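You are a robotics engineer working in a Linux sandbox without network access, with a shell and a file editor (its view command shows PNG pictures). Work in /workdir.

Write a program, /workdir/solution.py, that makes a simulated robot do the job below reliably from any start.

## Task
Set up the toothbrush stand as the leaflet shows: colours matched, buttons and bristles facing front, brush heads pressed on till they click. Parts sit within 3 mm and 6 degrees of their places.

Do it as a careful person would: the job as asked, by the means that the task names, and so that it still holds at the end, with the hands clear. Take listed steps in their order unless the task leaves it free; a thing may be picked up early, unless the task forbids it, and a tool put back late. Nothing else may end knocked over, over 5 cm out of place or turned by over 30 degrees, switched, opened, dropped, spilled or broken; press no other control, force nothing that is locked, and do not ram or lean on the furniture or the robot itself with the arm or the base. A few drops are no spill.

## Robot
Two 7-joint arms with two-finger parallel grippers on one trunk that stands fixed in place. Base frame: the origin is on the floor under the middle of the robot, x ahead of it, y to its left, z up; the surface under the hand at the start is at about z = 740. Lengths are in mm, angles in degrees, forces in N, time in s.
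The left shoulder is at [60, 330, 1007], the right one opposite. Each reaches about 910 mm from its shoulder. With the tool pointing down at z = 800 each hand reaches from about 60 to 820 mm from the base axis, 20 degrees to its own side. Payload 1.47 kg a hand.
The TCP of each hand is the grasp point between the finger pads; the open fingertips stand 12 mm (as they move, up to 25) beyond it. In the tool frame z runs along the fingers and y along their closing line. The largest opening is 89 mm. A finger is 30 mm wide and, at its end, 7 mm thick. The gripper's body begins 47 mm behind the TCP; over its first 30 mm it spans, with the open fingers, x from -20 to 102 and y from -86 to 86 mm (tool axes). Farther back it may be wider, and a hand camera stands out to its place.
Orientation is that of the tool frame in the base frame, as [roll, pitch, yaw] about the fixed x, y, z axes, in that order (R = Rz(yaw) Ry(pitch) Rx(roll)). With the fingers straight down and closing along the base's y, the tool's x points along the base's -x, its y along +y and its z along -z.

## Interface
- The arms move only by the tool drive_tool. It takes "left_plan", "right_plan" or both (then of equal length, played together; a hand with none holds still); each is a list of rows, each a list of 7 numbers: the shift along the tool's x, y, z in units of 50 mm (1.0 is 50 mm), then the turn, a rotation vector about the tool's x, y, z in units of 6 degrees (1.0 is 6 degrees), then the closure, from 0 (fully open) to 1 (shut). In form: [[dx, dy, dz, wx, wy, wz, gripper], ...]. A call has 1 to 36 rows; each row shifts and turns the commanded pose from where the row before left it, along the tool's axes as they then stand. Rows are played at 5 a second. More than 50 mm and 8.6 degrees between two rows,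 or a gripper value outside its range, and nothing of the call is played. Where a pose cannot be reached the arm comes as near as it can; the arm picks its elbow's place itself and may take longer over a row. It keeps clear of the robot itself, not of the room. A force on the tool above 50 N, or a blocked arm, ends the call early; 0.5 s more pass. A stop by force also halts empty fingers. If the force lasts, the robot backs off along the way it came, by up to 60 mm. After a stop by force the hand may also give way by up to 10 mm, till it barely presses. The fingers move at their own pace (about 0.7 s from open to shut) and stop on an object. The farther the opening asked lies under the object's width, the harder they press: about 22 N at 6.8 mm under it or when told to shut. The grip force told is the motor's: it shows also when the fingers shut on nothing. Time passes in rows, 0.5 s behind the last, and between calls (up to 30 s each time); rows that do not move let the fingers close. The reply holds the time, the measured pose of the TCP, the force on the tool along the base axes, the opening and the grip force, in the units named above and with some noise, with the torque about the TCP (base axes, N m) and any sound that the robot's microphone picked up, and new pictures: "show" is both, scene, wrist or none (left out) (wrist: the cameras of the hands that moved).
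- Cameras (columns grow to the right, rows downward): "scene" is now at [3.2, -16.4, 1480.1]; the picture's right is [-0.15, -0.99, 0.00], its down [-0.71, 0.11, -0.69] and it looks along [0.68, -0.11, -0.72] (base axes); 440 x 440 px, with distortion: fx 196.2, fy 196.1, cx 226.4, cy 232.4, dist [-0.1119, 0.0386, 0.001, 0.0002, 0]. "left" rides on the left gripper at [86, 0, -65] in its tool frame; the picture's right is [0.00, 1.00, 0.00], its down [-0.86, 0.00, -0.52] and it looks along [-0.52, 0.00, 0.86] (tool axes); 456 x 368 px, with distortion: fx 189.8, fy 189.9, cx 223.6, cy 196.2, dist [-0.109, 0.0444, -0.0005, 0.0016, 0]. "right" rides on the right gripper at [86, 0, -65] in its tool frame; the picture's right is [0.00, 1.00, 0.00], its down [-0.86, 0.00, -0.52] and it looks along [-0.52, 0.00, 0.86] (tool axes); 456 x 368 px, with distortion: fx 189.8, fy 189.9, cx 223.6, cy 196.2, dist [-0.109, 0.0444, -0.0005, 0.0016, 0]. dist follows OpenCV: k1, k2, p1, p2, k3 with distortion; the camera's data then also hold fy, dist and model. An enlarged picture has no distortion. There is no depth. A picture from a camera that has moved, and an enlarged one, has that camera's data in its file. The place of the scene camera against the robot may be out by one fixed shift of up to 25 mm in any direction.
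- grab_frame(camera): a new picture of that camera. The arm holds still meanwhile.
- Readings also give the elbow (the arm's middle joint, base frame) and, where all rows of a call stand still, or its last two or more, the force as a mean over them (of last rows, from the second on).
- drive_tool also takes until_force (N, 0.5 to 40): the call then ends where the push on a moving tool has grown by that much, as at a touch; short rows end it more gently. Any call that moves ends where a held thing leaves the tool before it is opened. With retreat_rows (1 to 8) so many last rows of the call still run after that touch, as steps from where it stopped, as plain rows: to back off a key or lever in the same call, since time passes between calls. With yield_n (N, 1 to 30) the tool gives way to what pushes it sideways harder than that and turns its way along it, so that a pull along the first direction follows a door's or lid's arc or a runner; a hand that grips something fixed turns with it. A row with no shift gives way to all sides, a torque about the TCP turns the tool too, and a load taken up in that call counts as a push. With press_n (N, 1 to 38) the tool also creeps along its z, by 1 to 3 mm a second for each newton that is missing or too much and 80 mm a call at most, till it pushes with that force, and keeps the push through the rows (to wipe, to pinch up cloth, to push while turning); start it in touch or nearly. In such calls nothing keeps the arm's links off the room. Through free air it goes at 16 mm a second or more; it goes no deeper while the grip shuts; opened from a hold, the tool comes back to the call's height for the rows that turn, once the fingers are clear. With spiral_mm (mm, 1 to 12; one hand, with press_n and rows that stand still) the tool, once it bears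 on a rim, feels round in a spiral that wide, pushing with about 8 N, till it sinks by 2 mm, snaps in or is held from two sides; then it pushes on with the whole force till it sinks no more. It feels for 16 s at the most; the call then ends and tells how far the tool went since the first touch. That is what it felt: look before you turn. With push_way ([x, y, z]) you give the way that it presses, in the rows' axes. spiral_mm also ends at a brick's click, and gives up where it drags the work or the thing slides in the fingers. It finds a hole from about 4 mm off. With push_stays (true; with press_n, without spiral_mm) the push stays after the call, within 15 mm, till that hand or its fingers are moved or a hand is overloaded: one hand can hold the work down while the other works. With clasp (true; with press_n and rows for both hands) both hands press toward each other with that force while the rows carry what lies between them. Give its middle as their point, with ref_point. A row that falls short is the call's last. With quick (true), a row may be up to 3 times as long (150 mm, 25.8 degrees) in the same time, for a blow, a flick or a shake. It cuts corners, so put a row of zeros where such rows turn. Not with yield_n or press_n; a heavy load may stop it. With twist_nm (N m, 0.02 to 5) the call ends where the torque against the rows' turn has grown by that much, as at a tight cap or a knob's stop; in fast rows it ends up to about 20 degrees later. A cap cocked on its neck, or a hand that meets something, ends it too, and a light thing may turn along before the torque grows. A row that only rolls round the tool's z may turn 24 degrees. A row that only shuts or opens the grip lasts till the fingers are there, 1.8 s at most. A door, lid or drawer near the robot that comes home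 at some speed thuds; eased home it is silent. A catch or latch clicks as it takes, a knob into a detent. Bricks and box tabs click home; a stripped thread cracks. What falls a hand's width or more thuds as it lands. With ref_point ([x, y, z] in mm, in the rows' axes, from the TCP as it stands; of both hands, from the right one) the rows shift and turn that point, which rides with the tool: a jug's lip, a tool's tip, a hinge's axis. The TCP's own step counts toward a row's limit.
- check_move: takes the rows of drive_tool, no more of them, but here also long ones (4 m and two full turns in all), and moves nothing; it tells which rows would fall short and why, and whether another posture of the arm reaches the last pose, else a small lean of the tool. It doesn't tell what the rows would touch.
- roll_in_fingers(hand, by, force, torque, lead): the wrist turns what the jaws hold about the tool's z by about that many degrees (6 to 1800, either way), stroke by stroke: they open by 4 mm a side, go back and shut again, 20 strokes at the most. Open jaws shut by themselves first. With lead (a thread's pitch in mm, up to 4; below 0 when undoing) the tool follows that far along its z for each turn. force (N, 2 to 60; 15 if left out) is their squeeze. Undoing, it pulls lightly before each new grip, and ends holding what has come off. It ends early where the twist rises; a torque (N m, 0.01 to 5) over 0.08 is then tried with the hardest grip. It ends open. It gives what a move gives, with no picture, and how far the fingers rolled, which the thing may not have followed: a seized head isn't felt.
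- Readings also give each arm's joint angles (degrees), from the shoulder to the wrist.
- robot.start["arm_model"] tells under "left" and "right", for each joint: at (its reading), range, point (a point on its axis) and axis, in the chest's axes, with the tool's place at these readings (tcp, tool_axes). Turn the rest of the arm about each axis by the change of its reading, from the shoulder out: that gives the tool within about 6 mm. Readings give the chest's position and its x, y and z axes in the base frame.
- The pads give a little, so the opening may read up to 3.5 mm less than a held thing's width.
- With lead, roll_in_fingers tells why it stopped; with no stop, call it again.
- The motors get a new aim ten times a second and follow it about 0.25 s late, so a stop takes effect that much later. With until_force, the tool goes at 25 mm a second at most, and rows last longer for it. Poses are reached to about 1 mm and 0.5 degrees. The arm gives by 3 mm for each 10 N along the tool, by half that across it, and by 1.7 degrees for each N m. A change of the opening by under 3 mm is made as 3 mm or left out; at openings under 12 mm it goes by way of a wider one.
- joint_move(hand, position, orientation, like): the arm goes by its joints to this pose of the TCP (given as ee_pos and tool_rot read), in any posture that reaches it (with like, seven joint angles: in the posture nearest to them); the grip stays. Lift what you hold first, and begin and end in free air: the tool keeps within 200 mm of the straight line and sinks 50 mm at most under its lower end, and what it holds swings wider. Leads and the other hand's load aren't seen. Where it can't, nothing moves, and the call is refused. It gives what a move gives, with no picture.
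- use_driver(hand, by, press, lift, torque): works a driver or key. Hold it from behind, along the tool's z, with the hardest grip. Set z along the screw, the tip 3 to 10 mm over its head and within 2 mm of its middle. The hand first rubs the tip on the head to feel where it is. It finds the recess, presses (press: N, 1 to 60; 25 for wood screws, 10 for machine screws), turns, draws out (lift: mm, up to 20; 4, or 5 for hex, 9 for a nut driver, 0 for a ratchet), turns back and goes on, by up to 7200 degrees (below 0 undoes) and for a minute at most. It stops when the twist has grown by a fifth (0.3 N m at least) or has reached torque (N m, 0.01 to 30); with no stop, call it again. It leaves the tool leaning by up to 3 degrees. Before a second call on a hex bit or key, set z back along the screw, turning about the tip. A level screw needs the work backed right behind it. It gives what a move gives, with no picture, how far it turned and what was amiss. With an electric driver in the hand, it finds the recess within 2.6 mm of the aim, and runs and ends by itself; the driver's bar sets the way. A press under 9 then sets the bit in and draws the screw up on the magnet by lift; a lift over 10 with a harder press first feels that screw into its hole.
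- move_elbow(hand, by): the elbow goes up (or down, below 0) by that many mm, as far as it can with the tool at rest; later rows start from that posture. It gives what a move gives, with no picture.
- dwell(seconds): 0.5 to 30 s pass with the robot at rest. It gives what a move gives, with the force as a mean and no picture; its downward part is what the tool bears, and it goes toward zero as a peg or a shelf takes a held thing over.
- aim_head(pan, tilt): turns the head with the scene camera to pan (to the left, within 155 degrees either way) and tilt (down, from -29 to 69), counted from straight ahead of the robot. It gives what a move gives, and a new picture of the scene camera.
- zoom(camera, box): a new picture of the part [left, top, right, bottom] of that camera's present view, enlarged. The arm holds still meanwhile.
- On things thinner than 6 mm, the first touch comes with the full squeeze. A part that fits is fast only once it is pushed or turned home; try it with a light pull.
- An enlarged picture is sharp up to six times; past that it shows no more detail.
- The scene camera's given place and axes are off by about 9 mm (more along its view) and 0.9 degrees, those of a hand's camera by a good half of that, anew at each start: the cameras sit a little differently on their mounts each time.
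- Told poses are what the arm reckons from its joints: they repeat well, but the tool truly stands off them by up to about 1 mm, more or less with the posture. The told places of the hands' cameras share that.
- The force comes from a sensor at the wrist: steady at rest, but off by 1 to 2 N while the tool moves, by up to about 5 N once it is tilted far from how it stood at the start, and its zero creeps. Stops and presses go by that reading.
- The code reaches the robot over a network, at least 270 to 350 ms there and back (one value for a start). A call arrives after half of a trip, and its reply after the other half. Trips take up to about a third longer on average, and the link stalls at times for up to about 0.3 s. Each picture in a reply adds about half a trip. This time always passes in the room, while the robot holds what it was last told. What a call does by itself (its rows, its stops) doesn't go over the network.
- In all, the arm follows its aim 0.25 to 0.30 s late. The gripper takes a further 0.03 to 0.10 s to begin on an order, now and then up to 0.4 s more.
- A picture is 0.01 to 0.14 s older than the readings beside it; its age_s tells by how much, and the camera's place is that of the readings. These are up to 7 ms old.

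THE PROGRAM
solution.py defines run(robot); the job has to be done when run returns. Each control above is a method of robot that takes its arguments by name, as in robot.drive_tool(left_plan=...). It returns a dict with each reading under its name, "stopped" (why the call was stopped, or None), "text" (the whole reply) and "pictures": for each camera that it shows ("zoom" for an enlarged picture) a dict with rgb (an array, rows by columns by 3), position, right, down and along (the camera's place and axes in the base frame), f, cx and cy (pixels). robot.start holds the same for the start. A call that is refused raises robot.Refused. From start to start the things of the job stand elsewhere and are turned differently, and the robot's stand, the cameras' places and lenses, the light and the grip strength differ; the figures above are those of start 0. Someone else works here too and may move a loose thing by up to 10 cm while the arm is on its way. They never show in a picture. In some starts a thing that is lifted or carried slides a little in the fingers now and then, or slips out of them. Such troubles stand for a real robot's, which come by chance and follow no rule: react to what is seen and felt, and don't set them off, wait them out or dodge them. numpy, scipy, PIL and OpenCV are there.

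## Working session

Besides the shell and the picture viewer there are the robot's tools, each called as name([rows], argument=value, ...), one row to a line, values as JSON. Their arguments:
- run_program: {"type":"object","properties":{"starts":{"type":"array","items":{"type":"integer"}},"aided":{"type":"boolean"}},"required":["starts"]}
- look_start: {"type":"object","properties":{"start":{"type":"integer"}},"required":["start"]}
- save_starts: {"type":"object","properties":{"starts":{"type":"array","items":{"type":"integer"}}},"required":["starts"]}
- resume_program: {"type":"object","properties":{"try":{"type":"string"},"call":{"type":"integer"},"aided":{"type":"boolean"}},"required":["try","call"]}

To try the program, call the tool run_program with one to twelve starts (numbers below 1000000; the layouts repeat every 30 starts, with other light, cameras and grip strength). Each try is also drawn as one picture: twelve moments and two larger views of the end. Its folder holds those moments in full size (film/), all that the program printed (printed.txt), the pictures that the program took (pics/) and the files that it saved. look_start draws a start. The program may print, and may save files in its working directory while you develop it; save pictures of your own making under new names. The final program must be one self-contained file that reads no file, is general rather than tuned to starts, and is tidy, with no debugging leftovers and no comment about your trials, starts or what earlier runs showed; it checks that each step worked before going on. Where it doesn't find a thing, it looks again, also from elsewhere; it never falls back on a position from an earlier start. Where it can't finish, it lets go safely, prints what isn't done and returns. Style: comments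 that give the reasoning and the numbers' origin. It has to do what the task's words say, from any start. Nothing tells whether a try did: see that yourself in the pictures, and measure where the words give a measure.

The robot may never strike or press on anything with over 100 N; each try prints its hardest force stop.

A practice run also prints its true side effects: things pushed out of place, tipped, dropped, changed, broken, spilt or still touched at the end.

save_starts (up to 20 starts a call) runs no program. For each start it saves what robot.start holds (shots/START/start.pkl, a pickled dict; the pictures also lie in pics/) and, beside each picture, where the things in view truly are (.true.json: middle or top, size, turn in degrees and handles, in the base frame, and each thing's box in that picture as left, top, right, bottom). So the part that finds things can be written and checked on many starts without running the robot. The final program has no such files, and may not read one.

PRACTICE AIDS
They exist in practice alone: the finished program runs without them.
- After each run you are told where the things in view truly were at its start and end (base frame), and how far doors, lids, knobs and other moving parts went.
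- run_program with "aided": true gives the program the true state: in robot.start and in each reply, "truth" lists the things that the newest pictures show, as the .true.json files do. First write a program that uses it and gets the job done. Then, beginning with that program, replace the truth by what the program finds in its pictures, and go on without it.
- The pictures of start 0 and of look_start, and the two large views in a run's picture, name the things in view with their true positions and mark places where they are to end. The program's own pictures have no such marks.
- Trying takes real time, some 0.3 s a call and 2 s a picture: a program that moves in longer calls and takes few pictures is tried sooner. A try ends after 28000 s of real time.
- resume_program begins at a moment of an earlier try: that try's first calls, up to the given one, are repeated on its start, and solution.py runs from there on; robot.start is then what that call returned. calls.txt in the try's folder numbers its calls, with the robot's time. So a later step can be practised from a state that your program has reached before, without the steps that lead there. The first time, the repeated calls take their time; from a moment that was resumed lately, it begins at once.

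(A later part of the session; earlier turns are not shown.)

```bash
cd /workdir; cat src/a_geom.py src/b_shapes.py src/c_arm.py
```

```text
"""Sets up the toothbrush stand in the leaflet's order: drip pan; tube, timer and
beaker; handles; name rings; brush heads; hoods.

Each hand first calibrates its camera on the stand. Every part is then found by fitting
its outline to pictures, gripped, measured again in the fingers just over its place, set
in under a force limit and checked in a new picture. A part that is not where it was is
searched for, and one that has fallen over is stood up first.

Lengths are in mm, angles in degrees. Poses are 4x4 matrices. The stand's frame and each
part's frame have z up and x toward the back, so "facing front" is a yaw of zero.
"""
import functools
import heapq
import itertools

import cv2
import numpy as np
from scipy.ndimage import gaussian_filter1d
from scipy.spatial import ConvexHull, KDTree
from scipy.spatial.transform import Rotation

UP = np.array([0.0, 0.0, 1.0])


class Setback(Exception):
    """A step did not work; the part is looked for afresh and tried again."""


class Lost(Exception):
    """A part cannot be found."""


# ---------------------------------------------------------------- poses

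def shift(x=0.0, y=0.0, z=0.0):
    pose = np.eye(4)
    pose[:3, 3] = x, y, z
    return pose


def turn(x=0.0, y=0.0, z=0.0):
    """The turn by a rotation vector in degrees."""
    pose = np.eye(4)
    pose[:3, :3] = Rotation.from_rotvec([x, y, z], degrees=True).as_matrix()
    return pose


def nudge(six):
    return shift(*six[:3]) @ turn(*six[3:])


def inverse(pose):
    return np.linalg.inv(pose)


def carry(pose, points):
    return np.asarray(points, float) @ pose[:3, :3].T + pose[:3, 3]


def rotation_of(pose):
    return Rotation.from_matrix(pose[:3, :3]).as_rotvec(degrees=True)


def placed_at(pose, point):
    out = pose.copy()
    out[:3, 3] = point
    return out


def yaw_of(pose):
    """The heading of the y axis, which stays level in upright parts and in grasps."""
    return np.degrees(np.arctan2(-pose[0, 1], pose[1, 1]))


def lean_of(pose):
    return np.degrees(np.arccos(np.clip(pose[2, 2], -1, 1)))


def wrap(angle, period=360.0):
    return (angle + period / 2) % period - period / 2


def norm(vector):
    return np.linalg.norm(vector, axis=-1)


def ramp(value, low, high):
    return np.clip((value - low) / (high - low), 0, 1)


def facing(yaw, tilt=0.0):
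    """A tool orientation with a level closing line. At yaw 0 the camera is on the robot's
    side; a positive tilt lowers the camera and points the fingers away from it."""
    return turn(z=yaw) @ turn(y=180 - tilt)


# ---------------------------------------------------------------- shapes

# Heights of the surfaces over the floor, and all sizes below, are measured in pictures.
TABLE, TRAY, PEDESTAL, STAND_TOP = 740.0, 744.0, 751.0, 781.0
HOLE_DEPTH = 18.0


class Piece:
    """A convex solid of one colour. Without a colour it has no outline worth seeking."""

    def __init__(self, colour, points):
        self.colour, self.points = colour, np.array(points, float)
        self.faces = np.unique(ConvexHull(self.points).equations.round(5), axis=0)
        self.middle = (self.points.min(0) + self.points.max(0)) / 2
        self.radius = norm(self.points - self.middle).max()

    def entry(self, eye, rays):
        """Where each ray from the eye enters, in lengths of that ray; inf for a miss."""
        out = np.full(len(rays), np.inf)
        ahead = self.middle - eye
        near = (rays @ ahead) ** 2 > (ahead @ ahead - self.radius ** 2) * (rays ** 2).sum(1)
        if not near.any():
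            return out
        rate = rays[near] @ self.faces[:, :3].T + 1e-12
        reach = -(self.faces[:, :3] @ eye + self.faces[:, 3]) / rate
        enter = np.where(rate < 0, reach, 0).max(1)
        leave = np.where(rate > 0, reach, np.inf).min(1)
        out[near] = np.where(enter < leave, enter, np.inf)
        return out

    def skin(self, pitch):
        """Points on the surface, about a pitch apart."""
        low, high = self.points.min(0), self.points.max(0)
        counts = np.ceil((high - low) / pitch).astype(int) + 1
        grid = np.stack(np.meshgrid(*map(np.linspace, low, high, counts)), -1).reshape(-1, 3)
        gaps = grid @ self.faces[:, :3].T + self.faces[:, 3]
        gap = gaps.max(1, keepdims=True)
        return (grid - gap * self.faces[gaps.argmax(1), :3])[np.abs(gap[:, 0]) < pitch / 2]


def oval(z, depth, width, x=0.0, y=0.0):
    angles = np.linspace(0, 2 * np.pi, 40, endpoint=False)
    return np.c_[x + depth * np.cos(angles), y + width * np.sin(angles), np.full(40, z)]


def lathe(colour, *profile, x=0.0, y=0.0):
    """A round piece through (height, radius) pairs."""
    return Piece(colour, np.vstack([oval(z, r, r, x, y) for z, r in profile]))


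def box(colour, xs, ys, zs, bevel=0.0):
    corners = np.array(list(itertools.product(xs, ys, zs)), float)
    inward = bevel * np.sign(corners.mean(0) - corners)
    return Piece(colour, np.unique(np.vstack([corners + inward * axes for axes in 1 - np.eye(3)]), axis=0))


HANDLE_HOLES = {"blue": 72.0, "pink": 0.0, "green": -72.0}       # y, on the line x = 0
TUBE_HOLE, TIMER_HOLE, BOSS = (64.0, 86.0), (64.0, 26.0), (64.0, -54.0)


def stand_top():
    """What is seen on the stand, as wafers laid on one another. The origin is the mouth of
    the pink hole."""
    pieces = [box("pale", (-30, 98), (-115, 115), (-0.1, 0))]
    for colour, y in HANDLE_HOLES.items():
        pieces += [lathe(colour, (0, 18.6), (0.02, 18.6), y=y),
                   lathe("pale", (0, 15.6), (0.04, 15.6), y=y)]
    for (x, y), r in ((TUBE_HOLE, 14.25), (TIMER_HOLE, 12.35)):
        pieces.append(lathe("any", (0, r), (0.02, r), x=x, y=y))
    return pieces + [lathe(None, (0, 23.5), (9, 23.5), x=BOSS[0], y=BOSS[1])]


PLAIN_SPOTS = [(30, -95, 0), (30, 95, 0), (32, 0, 0), (85, 55, 0), (-20, -36, 0)]       # white, on its top
STAND_BODY = box(None, (-30, 98), (-115, 115), (TABLE - STAND_TOP, -0.2))
# Room enough for the leaflet, which stands somewhere behind and leans back.
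LEAFLET = Piece(None, [(x, y, z) for y in (-240, 240) for x, z in ((155, -41), (300, -41), (300, 260), (225, 260))])


def pan_shape():
    return [box("teal", (0, 62), (-95, 95), (0, 12.5), 0.6), box("teal", (-22, 1), (-9, 9), (0, 14), 1.2)]


def tube_shape():
    ovals = [oval(*section) for section in ((18, 14.2, 13.7), (32, 14, 15.2), (55, 12, 16.5), (80, 8.2, 18),
                                            (102, 3.6, 19.4), (125, 1, 20.5))]
    body = [Piece("pale", np.vstack(part)) for part in (ovals[:4], ovals[3:5], ovals[4:])]
    return body + [lathe("red", (0, 13.6), (18, 13.6))]


def timer_shape():
    return [lathe("purple", (66, 11.9), (84.5, 11.9), (86, 10.4)),
            lathe("purple", (0, 10.4), (1.5, 11.9), (21, 11.9)), lathe(None, (21, 11), (66, 11))]


def beaker_shape():
    return [lathe("orange", (0, 28.8), (73, 24.5), (75, 22.9))]


def handle_shape(colour):
    panel = [(x, side * y, z) for side in (-1, 1) for x, y, zs in ((-11.9, 5.4, (49, 100)), (-13.9, 4.5, (50, 99)))
             for z in zs]
    return [lathe(colour, (0, 12), (2, 13), (104.5, 13), (130, 9.55)), Piece("white", panel),
            lathe("white", (130, 3.9), (135, 3.9)), lathe("any", (135, 2.1), (152, 2.1), (154, 1.5))]


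def ring_shape(colour):
    """Its wall is often lost in shadow; its face and its hole show better."""
    return [lathe(colour, (0, 9.4), (4.5, 9.4), (5, 8.9)), lathe("any", (4.99, 8.9), (5.01, 8.9)),
            lathe("any", (-0.02, 4.5), (5.02, 4.5))]


def head_shape():
    tufts = [box(colour, (-11, -1.9), (-4.45, 4.45), zs) for colour, zs in
             (("pale", (52, 58.3)), ("any", (58.3, 64.7)), ("pale", (64.7, 70.5)))]
    return [lathe("pale", (0, 7.4), (20, 6.3), (38, 2.9)), lathe("pale", (38, 2.9), (52, 2.9)),
            box("pale", (-1.9, 2.2), (-5.25, 5.25), (51.5, 71.8))] + tufts


def hood_shape(colour):
    return [box(colour, (-9.3, 9.3), (-8.05, 8.05), (0, 24.8))]

# ---------------------------------------------------------------- arms

FULL_OPENING = 88.7
FOLDED = 155.0                                       # the wrist comes little nearer to the shoulder
DROPPED = "the held thing left the tool"             # in the robot's own words
SLID = "it has slid in the fingers"
CAMERA_PLACE = (86.0, 0.0, -65.0)                    # in the tool frame, as specified


def finger_reach(opening):
    """How far the fingertips stand beyond the TCP: they swing on 55 mm links, from the
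    specified 12 mm when open to 25 mm at an opening of 18 mm."""
    return np.sqrt(55.0 ** 2 - (opening / 2 - 9.0) ** 2) - 30.0


def finger_pieces(opening):
    """Both fingers: 30 mm wide, 7 mm thick at the tip and 14 mm from just behind it."""
    inner, tip = opening / 2, finger_reach(opening)
    section = [(inner, tip), (inner + 7, tip), (inner + 14, tip - 9), (inner + 14, -47), (inner, -47)]
    return [Piece(None, [(x, side * y, z) for x in (-15, 15) for y, z in section]) for side in (-1, 1)]


# The rest of the hand, as the other hand's camera shows it: palm, camera, the box across
# from it, and wrist.
HAND = [Piece(None, [(i * x, j * y, z) for i in (-1, 1) for j in (-1, 1)
                     for x, y, z in ((20, 52, -47), (38, 55, -160))]),
        box(None, (70, 108), (-17, 17), (-105, -60)), box(None, (30, 85), (-8, 8), (-130, -85)),
        box(None, (-58, -30), (-16, 16), (-127, -75)), lathe(None, (-160, 42), (-220, 75), (-320, 85))]


@functools.lru_cache
def hand_pieces(opening):
    """The whole hand, with the links that swing out from the knuckles as it opens."""
    knuckle, elbow = finger_reach(opening) - 38, 54 + 0.37 * opening
    section = [(opening / 2 + 14, knuckle), (elbow, knuckle - 27), (elbow, -78), (opening / 2, -78)]
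    links = [Piece(None, [(x, side * y, z) for x in (-15, 15) for y, z in section]) for side in (-1, 1)]
    return finger_pieces(opening) + links + HAND


class Arm:
    def __init__(self, robot, side):
        self.robot, self.side = robot, side
        self.sign = 1 if side == "left" else -1
        self.shoulder = np.array([60.0, 330.0 * self.sign, 1007.0])
        self.park = shift(350, 450 * self.sign, 1080) @ facing(60 * self.sign)
        self.lens = robot.start["pictures"][side]
        self.mount = np.eye(4)        # the true camera in the frame of the told one
        self.bias = np.eye(4)         # corrects this arm's reckoning so that both arms agree
        self.centring = np.eye(4)     # from the told TCP to the fingers' middle, as the camera has it
        self.offset = np.zeros(3)     # from the told TCP to where the camera's told place puts it
        self.white = np.array([1.08, 1.0, 0.92])     # how the camera renders white; at first a usual cast
        self.closure = 0.0
        self.load = self.held = None  # the part in the fingers and its pose in the tool frame
        self.gripped = 0.0            # the opening when it was taken
        self.sag = 0.0                # how far it may have slid down since
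        self.heard = ""
        self.read(robot.start)
        self.aim = self.tool.copy()   # our estimate of the commanded pose

    def read(self, reply):
        self.tool = shift(*reply[self.side + "_ee_pos"])
        angles = reply[self.side + "_tool_rot"]
        self.tool[:3, :3] = Rotation.from_euler("xyz", angles, degrees=True).as_matrix()
        self.tool = shift(*self.offset) @ self.bias @ self.tool @ self.centring
        self.opening = reply[self.side + "_gripper_width"]
        self.force = np.array(reply[self.side + "_force"])
        self.joints = np.array(reply[self.side + "_joint angles"])

    def stretch(self, pose):
        """Shoulder-to-wrist distance that a tool pose needs at least. By the arm model the
        wrist lies 247 mm behind the TCP and 76 mm off its axis; 649 mm is a straight arm."""
        x, y, z = carry(inverse(pose), self.shoulder)
        return np.hypot(np.hypot(x, y) - 76, z + 247)

    def roll(self, pose):
        """The camera's angle about the tool's axis, counted from the shoulder's side. The
        last joint cannot take the camera under the forearm, which is at 0 and 360; a
        lowered elbow gives some room below 0."""
        x, y, _ = carry(inverse(pose), self.shoulder)
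        return (self.sign * np.degrees(np.arctan2(y, x)) + 25) % 360 - 25

    def strain(self, pose):
        """Zero for a pose well within reach, rising toward the limits, and inf beyond."""
        stretch, roll = self.stretch(pose), self.roll(pose)
        if not FOLDED < stretch < 628 or not -5 < roll < 325:
            return np.inf
        return 5 * ramp(stretch, 580, 628) ** 2 + ramp(stretch, 240, FOLDED) + 2 * ramp(abs(roll - 160), 130, 165)

    def path(self, start, goal, step):
        """Poses along a straight line, turning the way round that the last joint allows."""
        spin = wrap(yaw_of(goal) - yaw_of(start))
        rest = rotation_of(inverse(turn(z=spin) @ start) @ goal)

        def at(share, spin):
            point = start[:3, 3] + share * (goal[:3, 3] - start[:3, 3])
            return placed_at(turn(z=share * spin) @ start @ turn(*share * rest), point)

        if abs(spin) > 25:
            rolls = np.unwrap([self.roll(at(s, spin)) for s in np.linspace(0, 1, 13)], period=360)
            spin += 360 * self.sign * round((self.roll(goal) - rolls[-1]) / 360)
        length = norm(goal[:3, 3] - start[:3, 3])
        count = int(np.ceil(max(length / step, (abs(spin) + norm(rest)) / 8, 1)))
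        return [at(k / count, spin) for k in range(1, count + 1)]

    def rows(self, poses, start):
        rows = []
        for pose in poses:
            change = self.centring @ inverse(start) @ pose @ inverse(self.centring)
            rows.append([*change[:3, 3] / 50, *rotation_of(change) / 6, self.closure])
            start = pose
        return [[float(value) for value in row] for row in rows]

    def drive(self, rows, **options):
        reply = self.robot.drive_tool(**{self.side + "_plan": rows}, **options)
        self.read(reply)
        self.heard += "".join(line for line in reply["text"].split("\n") if "heard" in line)
        if self.load and self.opening < self.gripped - 4:
            return DROPPED if self.opening < 1 else SLID
        return reply["stopped"]

    def poses(self, goals, step):
        poses = [self.aim]
        for goal in goals:
            poses += self.path(poses[-1], goal, step)
        return poses

    def can_follow(self, *goals):
        poses = self.poses(goals, 40.0)
        poses = poses[::-(len(poses) // 35 + 1)][::-1]
        reply = self.robot.check_move(**{self.side + "_plan": self.rows(poses, self.aim)})
        return "fall short" not in reply["text"]

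    def move(self, *goals, step=40.0, trust=0.4, **options):
        """Goes through the goals at so many mm a row and returns why it was stopped, if it
        was. The arm settles up to 1 mm off its command, differently each time, so only the
        share `trust` of a miss is taken into our estimate of the command."""
        poses = self.poses(goals, step)
        for first in range(0, len(poses) - 1, 36):
            stopped = self.drive(self.rows(poses[first + 1:first + 37], poses[first]), **options)
            if stopped:
                self.aim = self.tool.copy()
                return stopped
        miss = inverse(poses[-1]) @ self.tool
        if norm(miss[:3, 3]) > 8 or norm(rotation_of(miss)) > 5:
            self.aim = self.tool.copy()
            return "the arm fell short"
        self.aim = poses[-1] @ shift(*trust * miss[:3, 3]) @ turn(*min(trust, 0.3) * rotation_of(miss))
        return None

    def straighten(self):
        """At the parking place, takes the posture with the elbow up and the last joint on
        the side of its limit that roll() assumes. The arm's own choice drifts from it."""
        angles = Rotation.from_matrix(self.park[:3, :3]).as_euler("xyz", degrees=True)
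        self.read(self.robot.joint_move(hand=self.side, position=self.park[:3, 3].tolist(),
                                        orientation=angles.tolist(), like=[5, -38, -22, 130, -12, 85, -130]))
        self.aim = self.tool.copy()

    def grip(self, opening):
        self.closure = float(np.clip(1 - opening / FULL_OPENING, 0, 1))
        self.drive([[0.0] * 6 + [self.closure]] * 2)

    def centre(self):
        """Calibration leaves the camera up to 1.5 mm off, more than a hood has room for, so the
        tool frame is moved to where the camera sees the middle between the pads."""
        self.grip(16)
        half, tip = self.opening / 2, finger_reach(self.opening)
        view = self.look(carry(self.tool, [(15, 0, tip), (-15, 0, tip - 15)]), half + 3)
        view.fingers = []
        pads = [box("dark", (-14, 14), (side * half, side * 60), (-30, tip - 1)) for side in (-1, 1)]
        pose, found = fit(pads, self.tool, [view], (2, 2, 2, 0.01, 0.01, 0.01), 3, about=self.tool)
        step = shift(y=(inverse(self.tool) @ pose)[1, 3])
        self.centring, self.tool, self.aim = self.centring @ step, self.tool @ step, self.aim @ step

    def look(self, points=None, margin=0.0):
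        """An enlarged picture of the points with a margin in mm, or of the whole field."""
        lens = self.lens
        size = np.array(lens["rgb"].shape[1::-1], float)
        low, high = np.zeros(2), size
        if points is not None:
            camera = self.tool @ shift(*CAMERA_PLACE) @ turn(y=-31.2) @ turn(z=90) @ self.mount
            seen = carry(inverse(camera), points)
            depth = np.maximum(seen[:, 2:], 30)
            flat = np.vstack([(seen[:, :2] - margin) / depth, (seen[:, :2] + margin) / depth])
            flat = np.clip(flat, -1.4, 1.4)
            square = (flat ** 2).sum(1, keepdims=True)
            bent = flat * (1 + lens["dist"][0] * square + lens["dist"][1] * square ** 2)
            pixels = bent * lens["f"] + [lens["cx"], lens["cy"]]
            # Past six times, an enlargement shows no more detail.
            half = np.clip(np.ptp(pixels, axis=0) / 2, size / 12, size / 2)
            middle = np.clip((pixels.min(0) + pixels.max(0)) / 2, half, size - half)
            low, high = np.maximum(middle - half, 0), np.minimum(middle + half, size)
        picture = self.robot.zoom(camera=self.side, box=[float(v) for v in (*low, *high)])["pictures"]["zoom"]
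        # The told TCP and the camera's told place disagree by up to 2 mm. All that is seen hangs
        # on the camera, so the TCP is moved to suit it. Part of a miss is the arm's settling.
        miss = carry(self.bias, picture["position"]) - carry(self.tool @ inverse(self.centring), CAMERA_PLACE)
        self.offset += miss / 2
        self.tool, self.aim = shift(*miss) @ self.tool, shift(*miss / 2) @ self.aim
        return View(picture, self)
```

```bash
cd /workdir; cat src/e_parts.py src/f_scene.py
```

```text
# ---------------------------------------------------------------- parts

UPRIGHT = 20.0           # a part that leans less than this is gripped as if it stood


def lies(pose):
    """Whether a part is neither upright nor upside down."""
    return UPRIGHT < lean_of(pose) < 135


def heading_of(pose):
    """Where the axis of a lying part points, or else where its back faces."""
    axis = pose[:3, 2 if lies(pose) else 0]
    return np.degrees(np.arctan2(axis[1], axis[0]))


class Part:
    """A part's shape, how it is gripped, where it belongs and where it was last seen."""

    keys = ()            # (colour, point) pairs that show in any picture of the part
    seen = 0.6           # the share of its outline that must fit for it to count as seen
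    period = 360         # the turn after which it looks the same; 0 for a round part
    alike = 360          # the turn after which it is in its place again
    askew = 4.5          # the largest error of heading that is let pass
    lookalikes = ()      # turns after which its outline is nearly the same
    rests = ()           # when it lies: (roll about its axis, rise of that axis) pairs
    contact = (0, 0, 0)  # where the fingers take it
    waists = ()          # how far up its axis they can take it otherwise, the best first
    bite = 10.0          # how far the fingertips reach past that point
    width = 0.0          # what the opening reads when it is held
    leeway = 14.0        # how much wider the fingers open to go round it
    grips = {}           # the tool's headings relative to it, each with a cost
    way = -UP            # the direction in which it goes home, in the stand's frame
    travel = HOLE_DEPTH  # how far it goes from the first possible touch
    push = 4.0           # the force at which that move ends
    excess = 2.5         # how far past its place it is sent, so that it surely bears
    slack = 7.0          # stopped within this of its place, it is past the rim
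    proud = 7.0          # seen to stand off by less than this, it is surely home
    play = 0.4           # how far it can shift sideways in its place
    # The offsets to aim at, one after the other, as long as it is stopped at the rim. Here x
    # is the way the camera looks, along which it measures least well.
    tries = [(0, 0, 0)] + [(x * k, y * k, 0) for k in (0.8, 1.5) for x, y in ((1, 0), (-1, 0), (0, 1), (0, -1))]
    socketed = False     # on its tray, a socket may hide its foot
    shown = 0            # the heading from which a camera sees it best in its place
    side = 1             # the side of the stand on which to look for it first

    def __init__(self, name, pieces, home, base=None, host=None):
        self.name, self.pieces = name, pieces
        self.home = home         # in the stand's frame
        self.base = base         # the part that must be in place before it
        self.host = host         # the part that it goes over
        self.head = None         # the brush head on it
        self.hood = None         # the hood on it
        self.pose = None
        self.sure = False        # it was at that pose when last looked at
        self.found = 0.0         # the share of its outline that fitted then
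        self.faced = False       # its heading is settled
        self.latched = False     # its catch has been heard
        self.done = False
        self.upset = False       # it may have fallen over
        self.hemmed = False      # it cannot be taken home from where it stands
        self.failed = []         # the tool's poses in the grips that did not work
        self.points = np.vstack([piece.points for piece in pieces])
        self.cloud = np.vstack([piece.skin(4.0) for piece in pieces])
        self.height = self.points[:, 2].max()
        self.middle = (self.points.min(0) + self.points.max(0)) / 2

    def bases(self):
        """The parts that must be in place before it, from the lowest up."""
        return self.base.bases() + [self.base] if self.base else []

    def headings(self, step):
        return np.arange(0, self.period or 1, step)

    def standing(self, step=20):
        """Upright poses over the origin, on a surface at height zero."""
        return [turn(z=yaw) for yaw in self.headings(step)]

    def fallen(self):
        """The other poses in which it can come to rest. Longer parts need finer turns."""
        step = 360 / np.ceil(np.pi * self.height / 8)
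        poses = [turn(z=yaw) @ turn(y=90 - rise) @ turn(z=roll)
                 for roll, rise in self.rests for yaw in np.arange(0, 360, step)]
        return [self.grounded(pose) for pose in poses]

    def propped(self):
        """Poses in which a socket, a rim or another part holds one end up."""
        step = np.degrees(30 / max(self.height, 50))                 # its ends move by 15 mm
        poses = [turn(z=yaw) @ turn(y=lean) for lean in np.arange(step, 115, step) if abs(lean - 90) > 3
                 for yaw in np.linspace(0, 360, int(360 / step * np.sin(np.radians(lean))), endpoint=False)]
        return [self.grounded(pose) for pose in poses]

    def grounded(self, pose):
        """The pose moved so that the middle is over the origin and the lowest point at zero."""
        x, y, _ = carry(pose, self.middle)
        return shift(-x, -y, -carry(pose, self.points)[:, 2].min()) @ pose

    def face(self, views, others):
        """Settles the heading, where fitting alone could stop at a wrong one. Returns False
        if the views do not tell."""
        poses = [fit(self.pieces, self.pose @ turn(z=yaw), views, (2, 2, 1, 0.1, 0.1, 15), 2, others)[0]
                 for yaw in self.lookalikes]
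        self.pose = max(poses, key=lambda pose: match(self.pieces, pose, np.zeros((1, 3)), views, 0.5, others)[0],
                        default=self.pose)
        return True

    def end_up(self, views, others):
        """Settles which end is the top, where the outline leaves that open."""

    def flip(self):
        self.pose = self.pose @ shift(z=self.height) @ turn(x=180)

    def patch(self, view, points, normal, others):
        """The pixels of those surface points that face the camera and are not hidden."""
        points, normal = carry(self.pose, points), self.pose[:3, :3] @ normal
        sight = view.camera[:3, 3] - points
        pixels = view.pixels(points)
        return pixels[(sight @ normal > 0.3 * norm(sight)) & view.shows(pixels) & ~view.hidden(points, others)]


ANY_GRIP = {yaw: 0.0 for yaw in range(0, 360, 15)}


class Pan(Part):
    keys = (("teal", (-12, 0, 12)), ("teal", (30, 60, 5)), ("teal", (30, -60, 5)))
    seen = 0.48                                          # its walls mirror the tray
    contact, bite, width = (-19.5, 0, 8), 5.5, 18.1      # the tab; the fingers clear the wall
    grips = {0: 0.0, 180: 1.0}
    proud = 2.2
    way, travel, push, excess, slack = np.array([1.0, 0.0, 0.0]), 64.0, 4.0, 1.0, 2.0
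    # The slot is 1.2 mm higher and 2.6 mm wider than the pan.
    tries = [(0, y, z) for y in (0, 0.8, -0.8) for z in (0.4, -0.3, 1.1, -1.0)]
    side = -1

    def standing(self, step=4):
        return super().standing(step)


class Tube(Part):
    keys = (("near red", (0, 0, 15)), ("pale", (0, 0, 110)))
    period, rests, socketed, side = 180, ((0, -7),), True, -1
    contact, waists, width, leeway = (0, 0, 96), (45, 10, 70, 96), 13.4, 22.0
    grips = {90: 0.0, 270: 0.0}                          # flat faces, which fixes its heading

    def face(self, views, others):
        """The label is on the front only; its print makes that face uneven in tone."""
        ys, zs = (grid.ravel() for grid in np.meshgrid(np.arange(-9, 9.1), np.arange(50, 95.1)))
        votes = []
        for side in (-1, 1):
            points = np.c_[side * np.interp(zs, (55, 90), (11, 6)), ys, zs]
            for view in views:
                pixels = self.patch(view, points, np.array([side, 0, 0.12]), others)
                if len(pixels) > 0.7 * len(points):
                    tone = view.tone[..., 1]
                    print_share = np.mean(sample(cv2.GaussianBlur(tone, (0, 0), 4) - tone, pixels) > 0.06)
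                    votes.append(-side * np.clip(print_share - 0.06, -0.06, 0.1))
        if sum(votes) < -0.03 or (sum(votes) < 0 and not self.faced):
            self.pose = self.pose @ turn(z=180)
        return abs(sum(votes)) > 0.03


class Timer(Part):
    keys = (("purple", (0, 0, 76)),)
    period, rests, socketed, side = 0, ((0, 0),), True, -1
    contact, waists, bite, width = (0, 0, 76), (70, 14, 82, 4), 9.0, 23.8
    grips = ANY_GRIP

    def end_up(self, views, others):
        """The reddish sand is in the lower bulb. It shows only from the side; a timer that
        has landed on an end has fallen straight."""
        redness = 0.0
        for view in views if lean_of(self.pose) > UPRIGHT else ():
            for z, sign in ((26, 1), (60, -1)):
                tone = sample(view.tone, view.pixels(carry(self.pose, oval(z, 2, 2)))).mean(0)
                redness += sign * (tone[0] - tone[1])
        if redness < 0:
            self.flip()


class Beaker(Part):
    keys = (("orange", (0, 0, 20)), ("orange", (0, 0, 60)))
    period, rests, side = 0, ((0, -3),), -1
    contact, waists, width, leeway = (0, 0, 55), (45, 20), 52.0, 18.0
    grips = ANY_GRIP
    travel, slack, proud, play = 9.0, 4.5, 5.0, 1.0

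    def fallen(self):
        return super().fallen() + [self.grounded(turn(x=180))]


class Handle(Part):
    rests, socketed, askew = ((0, 0),), True, 3.5
    contact, width = (0, 0, 101), 26.0                   # the palm then clears the shaft
    waists = (60, 35, 10, 101)                           # the pads stay clear of the button
    # Within 35 degrees of front or back the pads miss the button. From the front, the
    # camera can check the heading in the hand.
    grips = {side + yaw: side / 120 + abs(yaw) / 60 for side in (0, 180) for yaw in range(-30, 31, 10)}

    def __init__(self, colour):
        home = shift(0, HANDLE_HOLES[colour], -HOLE_DEPTH)
        super().__init__(colour + " handle", handle_shape(colour), home)
        self.keys = ((colour, (0, 0, 115)), (colour, (0, 0, 25)))

    def standing(self, step=90):
        return super().standing(step)

    def face(self, views, others):
        """Turns the pose to where the white panel is, or else to the side not yet seen."""
        angles = np.arange(0, 360, 5)
        total, count = np.zeros(len(angles)), np.zeros(len(angles))
        for k, angle in enumerate(angles):
            normal = turn(z=angle)[:3, :3] @ [-1, 0, 0]
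            for view in views:
                pixels = self.patch(view, 13.5 * normal + np.outer(np.arange(50, 78, 3), UP), normal, others)
                if len(pixels):
                    total[k] += (1 - sample(view.likeness(self.pieces[0].colour), pixels)).sum()
                    count[k] += len(pixels)
        white = gaussian_filter1d((total + 0.3) / (count + 1), 3, mode="wrap")
        angle = wrap(angles[white.argmax()])
        if not self.faced or (white.max() > 0.55 and abs(angle) > 10):
            self.pose = self.pose @ turn(z=angle)
        return white.max() > 0.55


class Ring(Part):
    period = 0
    contact, waists, bite, width, leeway = (0, 0, 2.5), (2.5,), 2.5, 17.3, 16.0
    grips = {yaw: 1.5 * (yaw % 90 > 0) for yaw in ANY_GRIP}          # square to the tray it stays level
    # The collar stops it 5 mm short. Past that, the fingertips may meet the handle 3 mm short.
    travel, push, slack, proud = 24.0, 3.0, 3.8, 3.5

    def __init__(self, colour, handle):
        super().__init__(colour + " name ring", ring_shape(colour), handle.home @ shift(z=130), handle, handle)
        self.keys = ((colour, (6.8, 0, 5)), (colour, (-6.8, 0, 5)))

    def fallen(self):
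        return [self.grounded(turn(z=yaw) @ turn(y=lean)) for yaw in range(0, 360, 30) for lean in (35, 90)]


class Head(Part):
    keys = (("bright", (0, 0, 69)), ("pale", (0, 0, 15)))
    lookalikes = range(0, 360, 45)
    rests = ((0, -3), (90, -1), (180, 3), (270, -1))
    waists = (20, 5, 60)
    contact, bite, width = (-2, 0, 60), 12.0, 10.8       # across the plate, which fixes its heading
    grips, shown = {180: 0.0, 0: 2.0}, 180               # from the back it shows against the table
    travel, push, slack, proud = 19.0, 3.0, 2.5, 3.5

    def __init__(self, colour, ring):
        super().__init__(colour + " handle's brush head", head_shape(), ring.home @ shift(z=5), ring, ring.host)
        self.host.head = self

    def standing(self, step=60):
        return super().standing(step)


class Hood(Part):
    period, alike, lookalikes, rests = 180, 180, (0, 90), ((0, 0), (90, 0))
    contact, waists, bite, width = (0, 0, 19), (14,), 5.5, 16.3      # the fingertips stay above the tray's pegs
    grips = {180: 0.0, 0: 0.5, 90: 1.0, 270: 1.0}
    travel, push, proud, play, askew = 21.5, 3.0, 4.0, 0.8, 5.5

    def __init__(self, colour, head):
        super().__init__(colour + " hood", hood_shape(colour), head.home @ shift(-3.8, 0, 50.4), head, head)
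        self.keys = ((colour, (0, 0, 12)),)
        head.hood = self

    def end_up(self, views, others):
        """The open end is darker in its middle than on its 1.8 mm rim, by about 0.6 in tone.
        Shadows and gleams on the closed end make up to 0.25."""
        votes = []
        for z, sign in ((0, 1), (self.height, -1)):
            for view in views:
                middle, rim = (self.patch(view, oval(z - 0.1 * sign, *size), -sign * UP, others)
                               for size in ((3, 3), (8.4, 7.2)))
                if min(len(middle), len(rim)) > 20:
                    darkness = np.median(sample(view.tone, rim)[:, 1]) - np.median(sample(view.tone, middle)[:, 1])
                    votes.append(sign * np.clip(darkness - 0.35, -0.3, 0.3))
        if sum(votes) < 0:
            self.flip()


def all_parts():
    """In the leaflet's order. Of each three, the one farthest from the left arm comes first."""
    parts = [Pan("drip pan", pan_shape(), shift(-30, 0, 746.3 - STAND_TOP)),
             Tube("paste tube", tube_shape(), shift(*TUBE_HOLE, -HOLE_DEPTH)),
             Timer("sand timer", timer_shape(), shift(*TIMER_HOLE, -HOLE_DEPTH)),
             Beaker("beaker", beaker_shape(), shift(*BOSS))]
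    colours = ("green", "pink", "blue")
    parts += [Handle(colour) for colour in colours]
    for kind in (Ring, Head, Hood):
        parts += [kind(colour, base) for colour, base in zip(colours, parts[-3:])]
    return parts


# ---------------------------------------------------------------- the scene: moving in it

RIMS = 757.0             # the trays' rims, sockets and pedestals reach no higher
CRUISE = 945.0           # from this height the fingers clear a handle, wherever it has been put


class Scene:
    """What is known to stand where, and moves that keep clear of it."""

    def __init__(self, robot):
        self.robot = robot
        self.arms = [Arm(robot, "right"), Arm(robot, "left")]
        self.parts = all_parts()
        self.top = stand_top()
        self.stand = None
        self.stand_sure = True        # nothing suggests that it has moved
        self.fixed = np.vstack([STAND_BODY.skin(8.0), self.top[-1].skin(5.0), LEAFLET.skin(15.0)])

    def placed(self, but=()):
        return [part for part in self.parts if part.sure and part not in but]

    def others(self, *but):
        """What can hide a part from a camera."""
        things = [(part.pieces, part.pose) for part in self.placed(but)]
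        return things + [([STAND_BODY, LEAFLET], self.stand)]

    def cloud(self, *but):
        return np.vstack([carry(self.stand, self.fixed)]
                         + [carry(part.pose, part.cloud) for part in self.placed(but)])

    @staticmethod
    def room(pieces, pose, cloud):
        """The gap between pieces and a cloud of points, up to 30 mm; below 0 they overlap."""
        local = carry(inverse(pose), cloud)
        corners = np.vstack([piece.points for piece in pieces])
        gap = 30.0
        local = local[((local > corners.min(0) - gap) & (local < corners.max(0) + gap)).all(1)]
        for piece in pieces:
            near = local[norm(local - piece.middle) < piece.radius + gap]
            if len(near):
                gap = min(gap, (near @ piece.faces[:, :3].T + piece.faces[:, 3]).max(1).min())
        return gap

    @staticmethod
    def lowest(pieces, pose):
        return min(carry(pose, piece.points)[:, 2].min() for piece in pieces)

    def route(self, arm, goal, low=False):
        """Up, across and down to the goal. A low route crosses as low as is clear and rises
        only before the stand, so that a part that slips falls little."""
        start = arm.aim
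        cloud = self.cloud(arm.load)
        hand = hand_pieces(round(arm.opening))

        def clear(pose):
            solids = [(hand, pose)]
            if arm.load:
                solids += [(arm.load.pieces, shift(z=-sag) @ pose @ arm.held) for sag in (arm.sag, 0)]
            return arm.stretch(pose) > FOLDED and all(
                self.lowest(*solid) > RIMS + 3 and self.room(*solid, cloud) > 9 for solid in solids)

        def crossing(z, ahead, lane):
            first, last = (placed_at(pose, (*pose[:2, 3], max(z, pose[2, 3]))) for pose in (start, goal))
            x, y, _ = goal[:3, 3] - ahead * self.stand[:3, 0]
            between = [placed_at(first, (along, lane, z)) for along in (first[0, 3], x) if lane]
            between += [placed_at(last, (x, y, height)) for height in (z, last[2, 3]) if low]
            return [first, *between, last]

        if low or norm(start[:2, 3] - goal[:2, 3]) < 25:
            bottom = min(start[2, 3], goal[2, 3])
        else:
            bottom = max(start[2, 3], goal[2, 3]) if arm.load else CRUISE
        # Lanes to the front: where the part is now, and between the stand and the tray.
        middle, side = self.stand[1, 3], np.sign(start[1, 3] - self.stand[1, 3])
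        lanes = (None, start[1, 3], middle + 150 * side, middle + 190 * side)
        ways = list(itertools.product((0, 45, 80, 125), lanes)) if low else [(0, None)]
        for z in np.arange(bottom, 1200, 12.0):
            for way in ways:
                corners = crossing(z, *way)
                poses = (pose for a, b in zip(corners[::-1], corners[-2::-1]) for pose in [a] + arm.path(a, b, 15.0))
                if all(map(clear, poses)):
                    return corners + [goal]
        raise Setback("no clear way")

    def busy_arm(self):
        return max(self.arms, key=lambda arm: norm(arm.tool[:3, 3] - arm.park[:3, 3]))

    def make_way(self, arm):
        for other in self.arms:
            if other is not arm and norm(other.tool[:3, 3] - other.park[:3, 3]) > 20:
                self.follow(other, self.route(other, other.park))

    def travel(self, arm, goal):
        self.make_way(arm)
        for attempt in range(3):
            # Once the upper arm has rolled by 75 degrees, the shoulder soon meets a limit.
            if attempt == 2 or (abs(arm.joints[2]) > 75 and not arm.load):
                self.straighten(arm)
            route = self.route(arm, goal, low=bool(arm.load) and attempt == 0)
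            if arm.can_follow(*route):
                return self.follow(arm, route, step=22 if arm.load else 40)
        raise Setback("out of reach")

    def straighten(self, arm):
        self.follow(arm, self.route(arm, arm.park))
        arm.straighten()

    def follow(self, arm, route, **options):
        stopped = arm.move(*route, **options)
        if stopped:
            self.stand_sure &= DROPPED in stopped                    # anything else may have been a knock
            raise Setback(stopped)

    def view_of(self, arm, point, distance, yaw, slant=0):
        """A tool pose whose camera looks at a point from a distance, with about that heading
        and tilt. The point lies 18 degrees off the tool's axis, well clear of the fingers."""
        cloud = self.cloud()
        options = []
        for swing, tilt, extra in itertools.product(range(-180, 180, 15), range(-45, 46, 15), (0, 60, 120)):
            pose = shift(*point) @ facing(yaw + swing, tilt) @ turn(y=-18) @ shift(z=-distance - extra)
            pose = pose @ turn(y=18) @ shift(*-np.array(CAMERA_PLACE))
            options.append((arm.strain(pose) + abs(swing) / 30 + abs(tilt - slant) / 30 + extra / 60, pose))
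        for cost, pose in sorted(options, key=lambda option: option[0]):
            hand = hand_pieces(round(arm.opening))
            if cost < np.inf and self.lowest(hand, pose) > RIMS + 25 and all(
                    self.room(hand, shift(z=up) @ pose, cloud) > 15 for up in (0, 40, 80, 120)):
                return pose
        raise Setback("no place to look from")

    def observe(self, arm, points, distance, yaw, slant=0, margin=10.0):
        points = np.array(points, float)
        self.travel(arm, self.view_of(arm, (points.min(0) + points.max(0)) / 2, distance, yaw, slant))
        return arm.look(points, margin)

    def find_stand(self, arm):
        """Looks over the table from on high until the stand's top is made out. Returns its pose."""
        keys = [("bright", spot) for spot in PLAIN_SPOTS]
        rests = [shift(z=STAND_TOP) @ turn(z=yaw) for yaw in range(-45, 46, 3)]
        middle = [(400, -230, STAND_TOP), (400, 260, STAND_TOP), (720, 0, STAND_TOP)]
        for x, y, field in ((420, 60, middle), (420, -60, None), (380, 250, None)):
            self.follow(arm, [shift(x, y * arm.sign, 1100) @ facing(10 * arm.sign)])
            views = [arm.look(field)]
            for pose in search(self.top, keys, rests, level_grid((300, 780), (-450, 300), 3), views, slack=3)[:1]:
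                pose, found = fit(self.top, pose, views, (10, 10, 10, 1, 1, 4), 5)
                if found > 0.55:
                    return shift(*pose[:2, 3], STAND_TOP) @ turn(z=yaw_of(pose))
        raise Setback("the stand is not in sight")

    def look_at_stand(self, arm):
        """The stand is light enough to slide. Follows it, with all that is on it."""
        for lost in (False, True):
            if lost:
                self.follow(arm, [placed_at(arm.aim, (*arm.aim[:2, 3], 1100))])
                self.move_stand(self.find_stand(arm))
            view = self.observe(arm, carry(self.stand, STAND_BODY.points), 240, 10 * arm.sign, slant=30)
            others = [(part.pieces, part.pose) for part in self.placed() if not isinstance(part, Pan)]
            stand, found = fit(self.top, self.stand, [view], (12, 12, 0.01, 0.01, 0.01, 3), 12, others)
            if found > 0.5:
                self.move_stand(stand)
                return view
        raise Setback("the stand is not clear in the picture")

    def move_stand(self, stand):
        for part in self.parts:
            if part.done:
                part.pose = stand @ inverse(self.stand) @ part.pose
        self.stand, self.stand_sure = stand, True

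    def calibrate(self, arm, first):
        """Fits the camera's mount and the stand's place together. Opposite headings tell a
        shifted camera from a shifted stand, two distances tell a tilted camera from a
        shifted one, and a sideways move tells a rolled camera from a turned stand."""
        corners = carry(self.stand, self.top[0].points)
        middle = corners.mean(0)
        views = []
        for distance, yaw, aside in ((290, 180, 0), (190, 180, 0), (280, 15, 150), (280, 15, -40), (170, 15, 0)):
            point = middle + [0, aside * arm.sign, 0]
            self.travel(arm, self.view_of(arm, point, distance, yaw * arm.sign))
            views.append(arm.look(corners, 8))
            white = np.median(sample(views[-1].rgb, views[-1].pixels(carry(self.stand, PLAIN_SPOTS))), axis=0)
            arm.white = arm.white * (white / white.mean()) ** (1 / len(views))       # a running mean
        stand = self.stand

        def place(values, view):
            return view.camera @ inverse(nudge(values[6:])) @ inverse(view.camera) @ stand @ nudge(values[:6])

        spreads = (10, 10, 0.01, 0.01, 0.01, 3) + (6, 6, 6, 0.6, 0.6, 0.6)
        values, found = adjust(self.top, views, place, spreads, 12, pitch=3, worth=200)
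        if found < 0.7:
            raise Setback("the stand is not clear in the pictures")
        arm.mount = arm.mount @ nudge(values[6:])
        if first:
            self.stand = stand @ nudge(values[:6])
        else:
            arm.bias = stand @ inverse(nudge(values[:6])) @ inverse(stand)
            arm.tool, arm.aim = arm.bias @ arm.tool, arm.bias @ arm.aim
        arm.centre()
        arm.closure = 0.0
```

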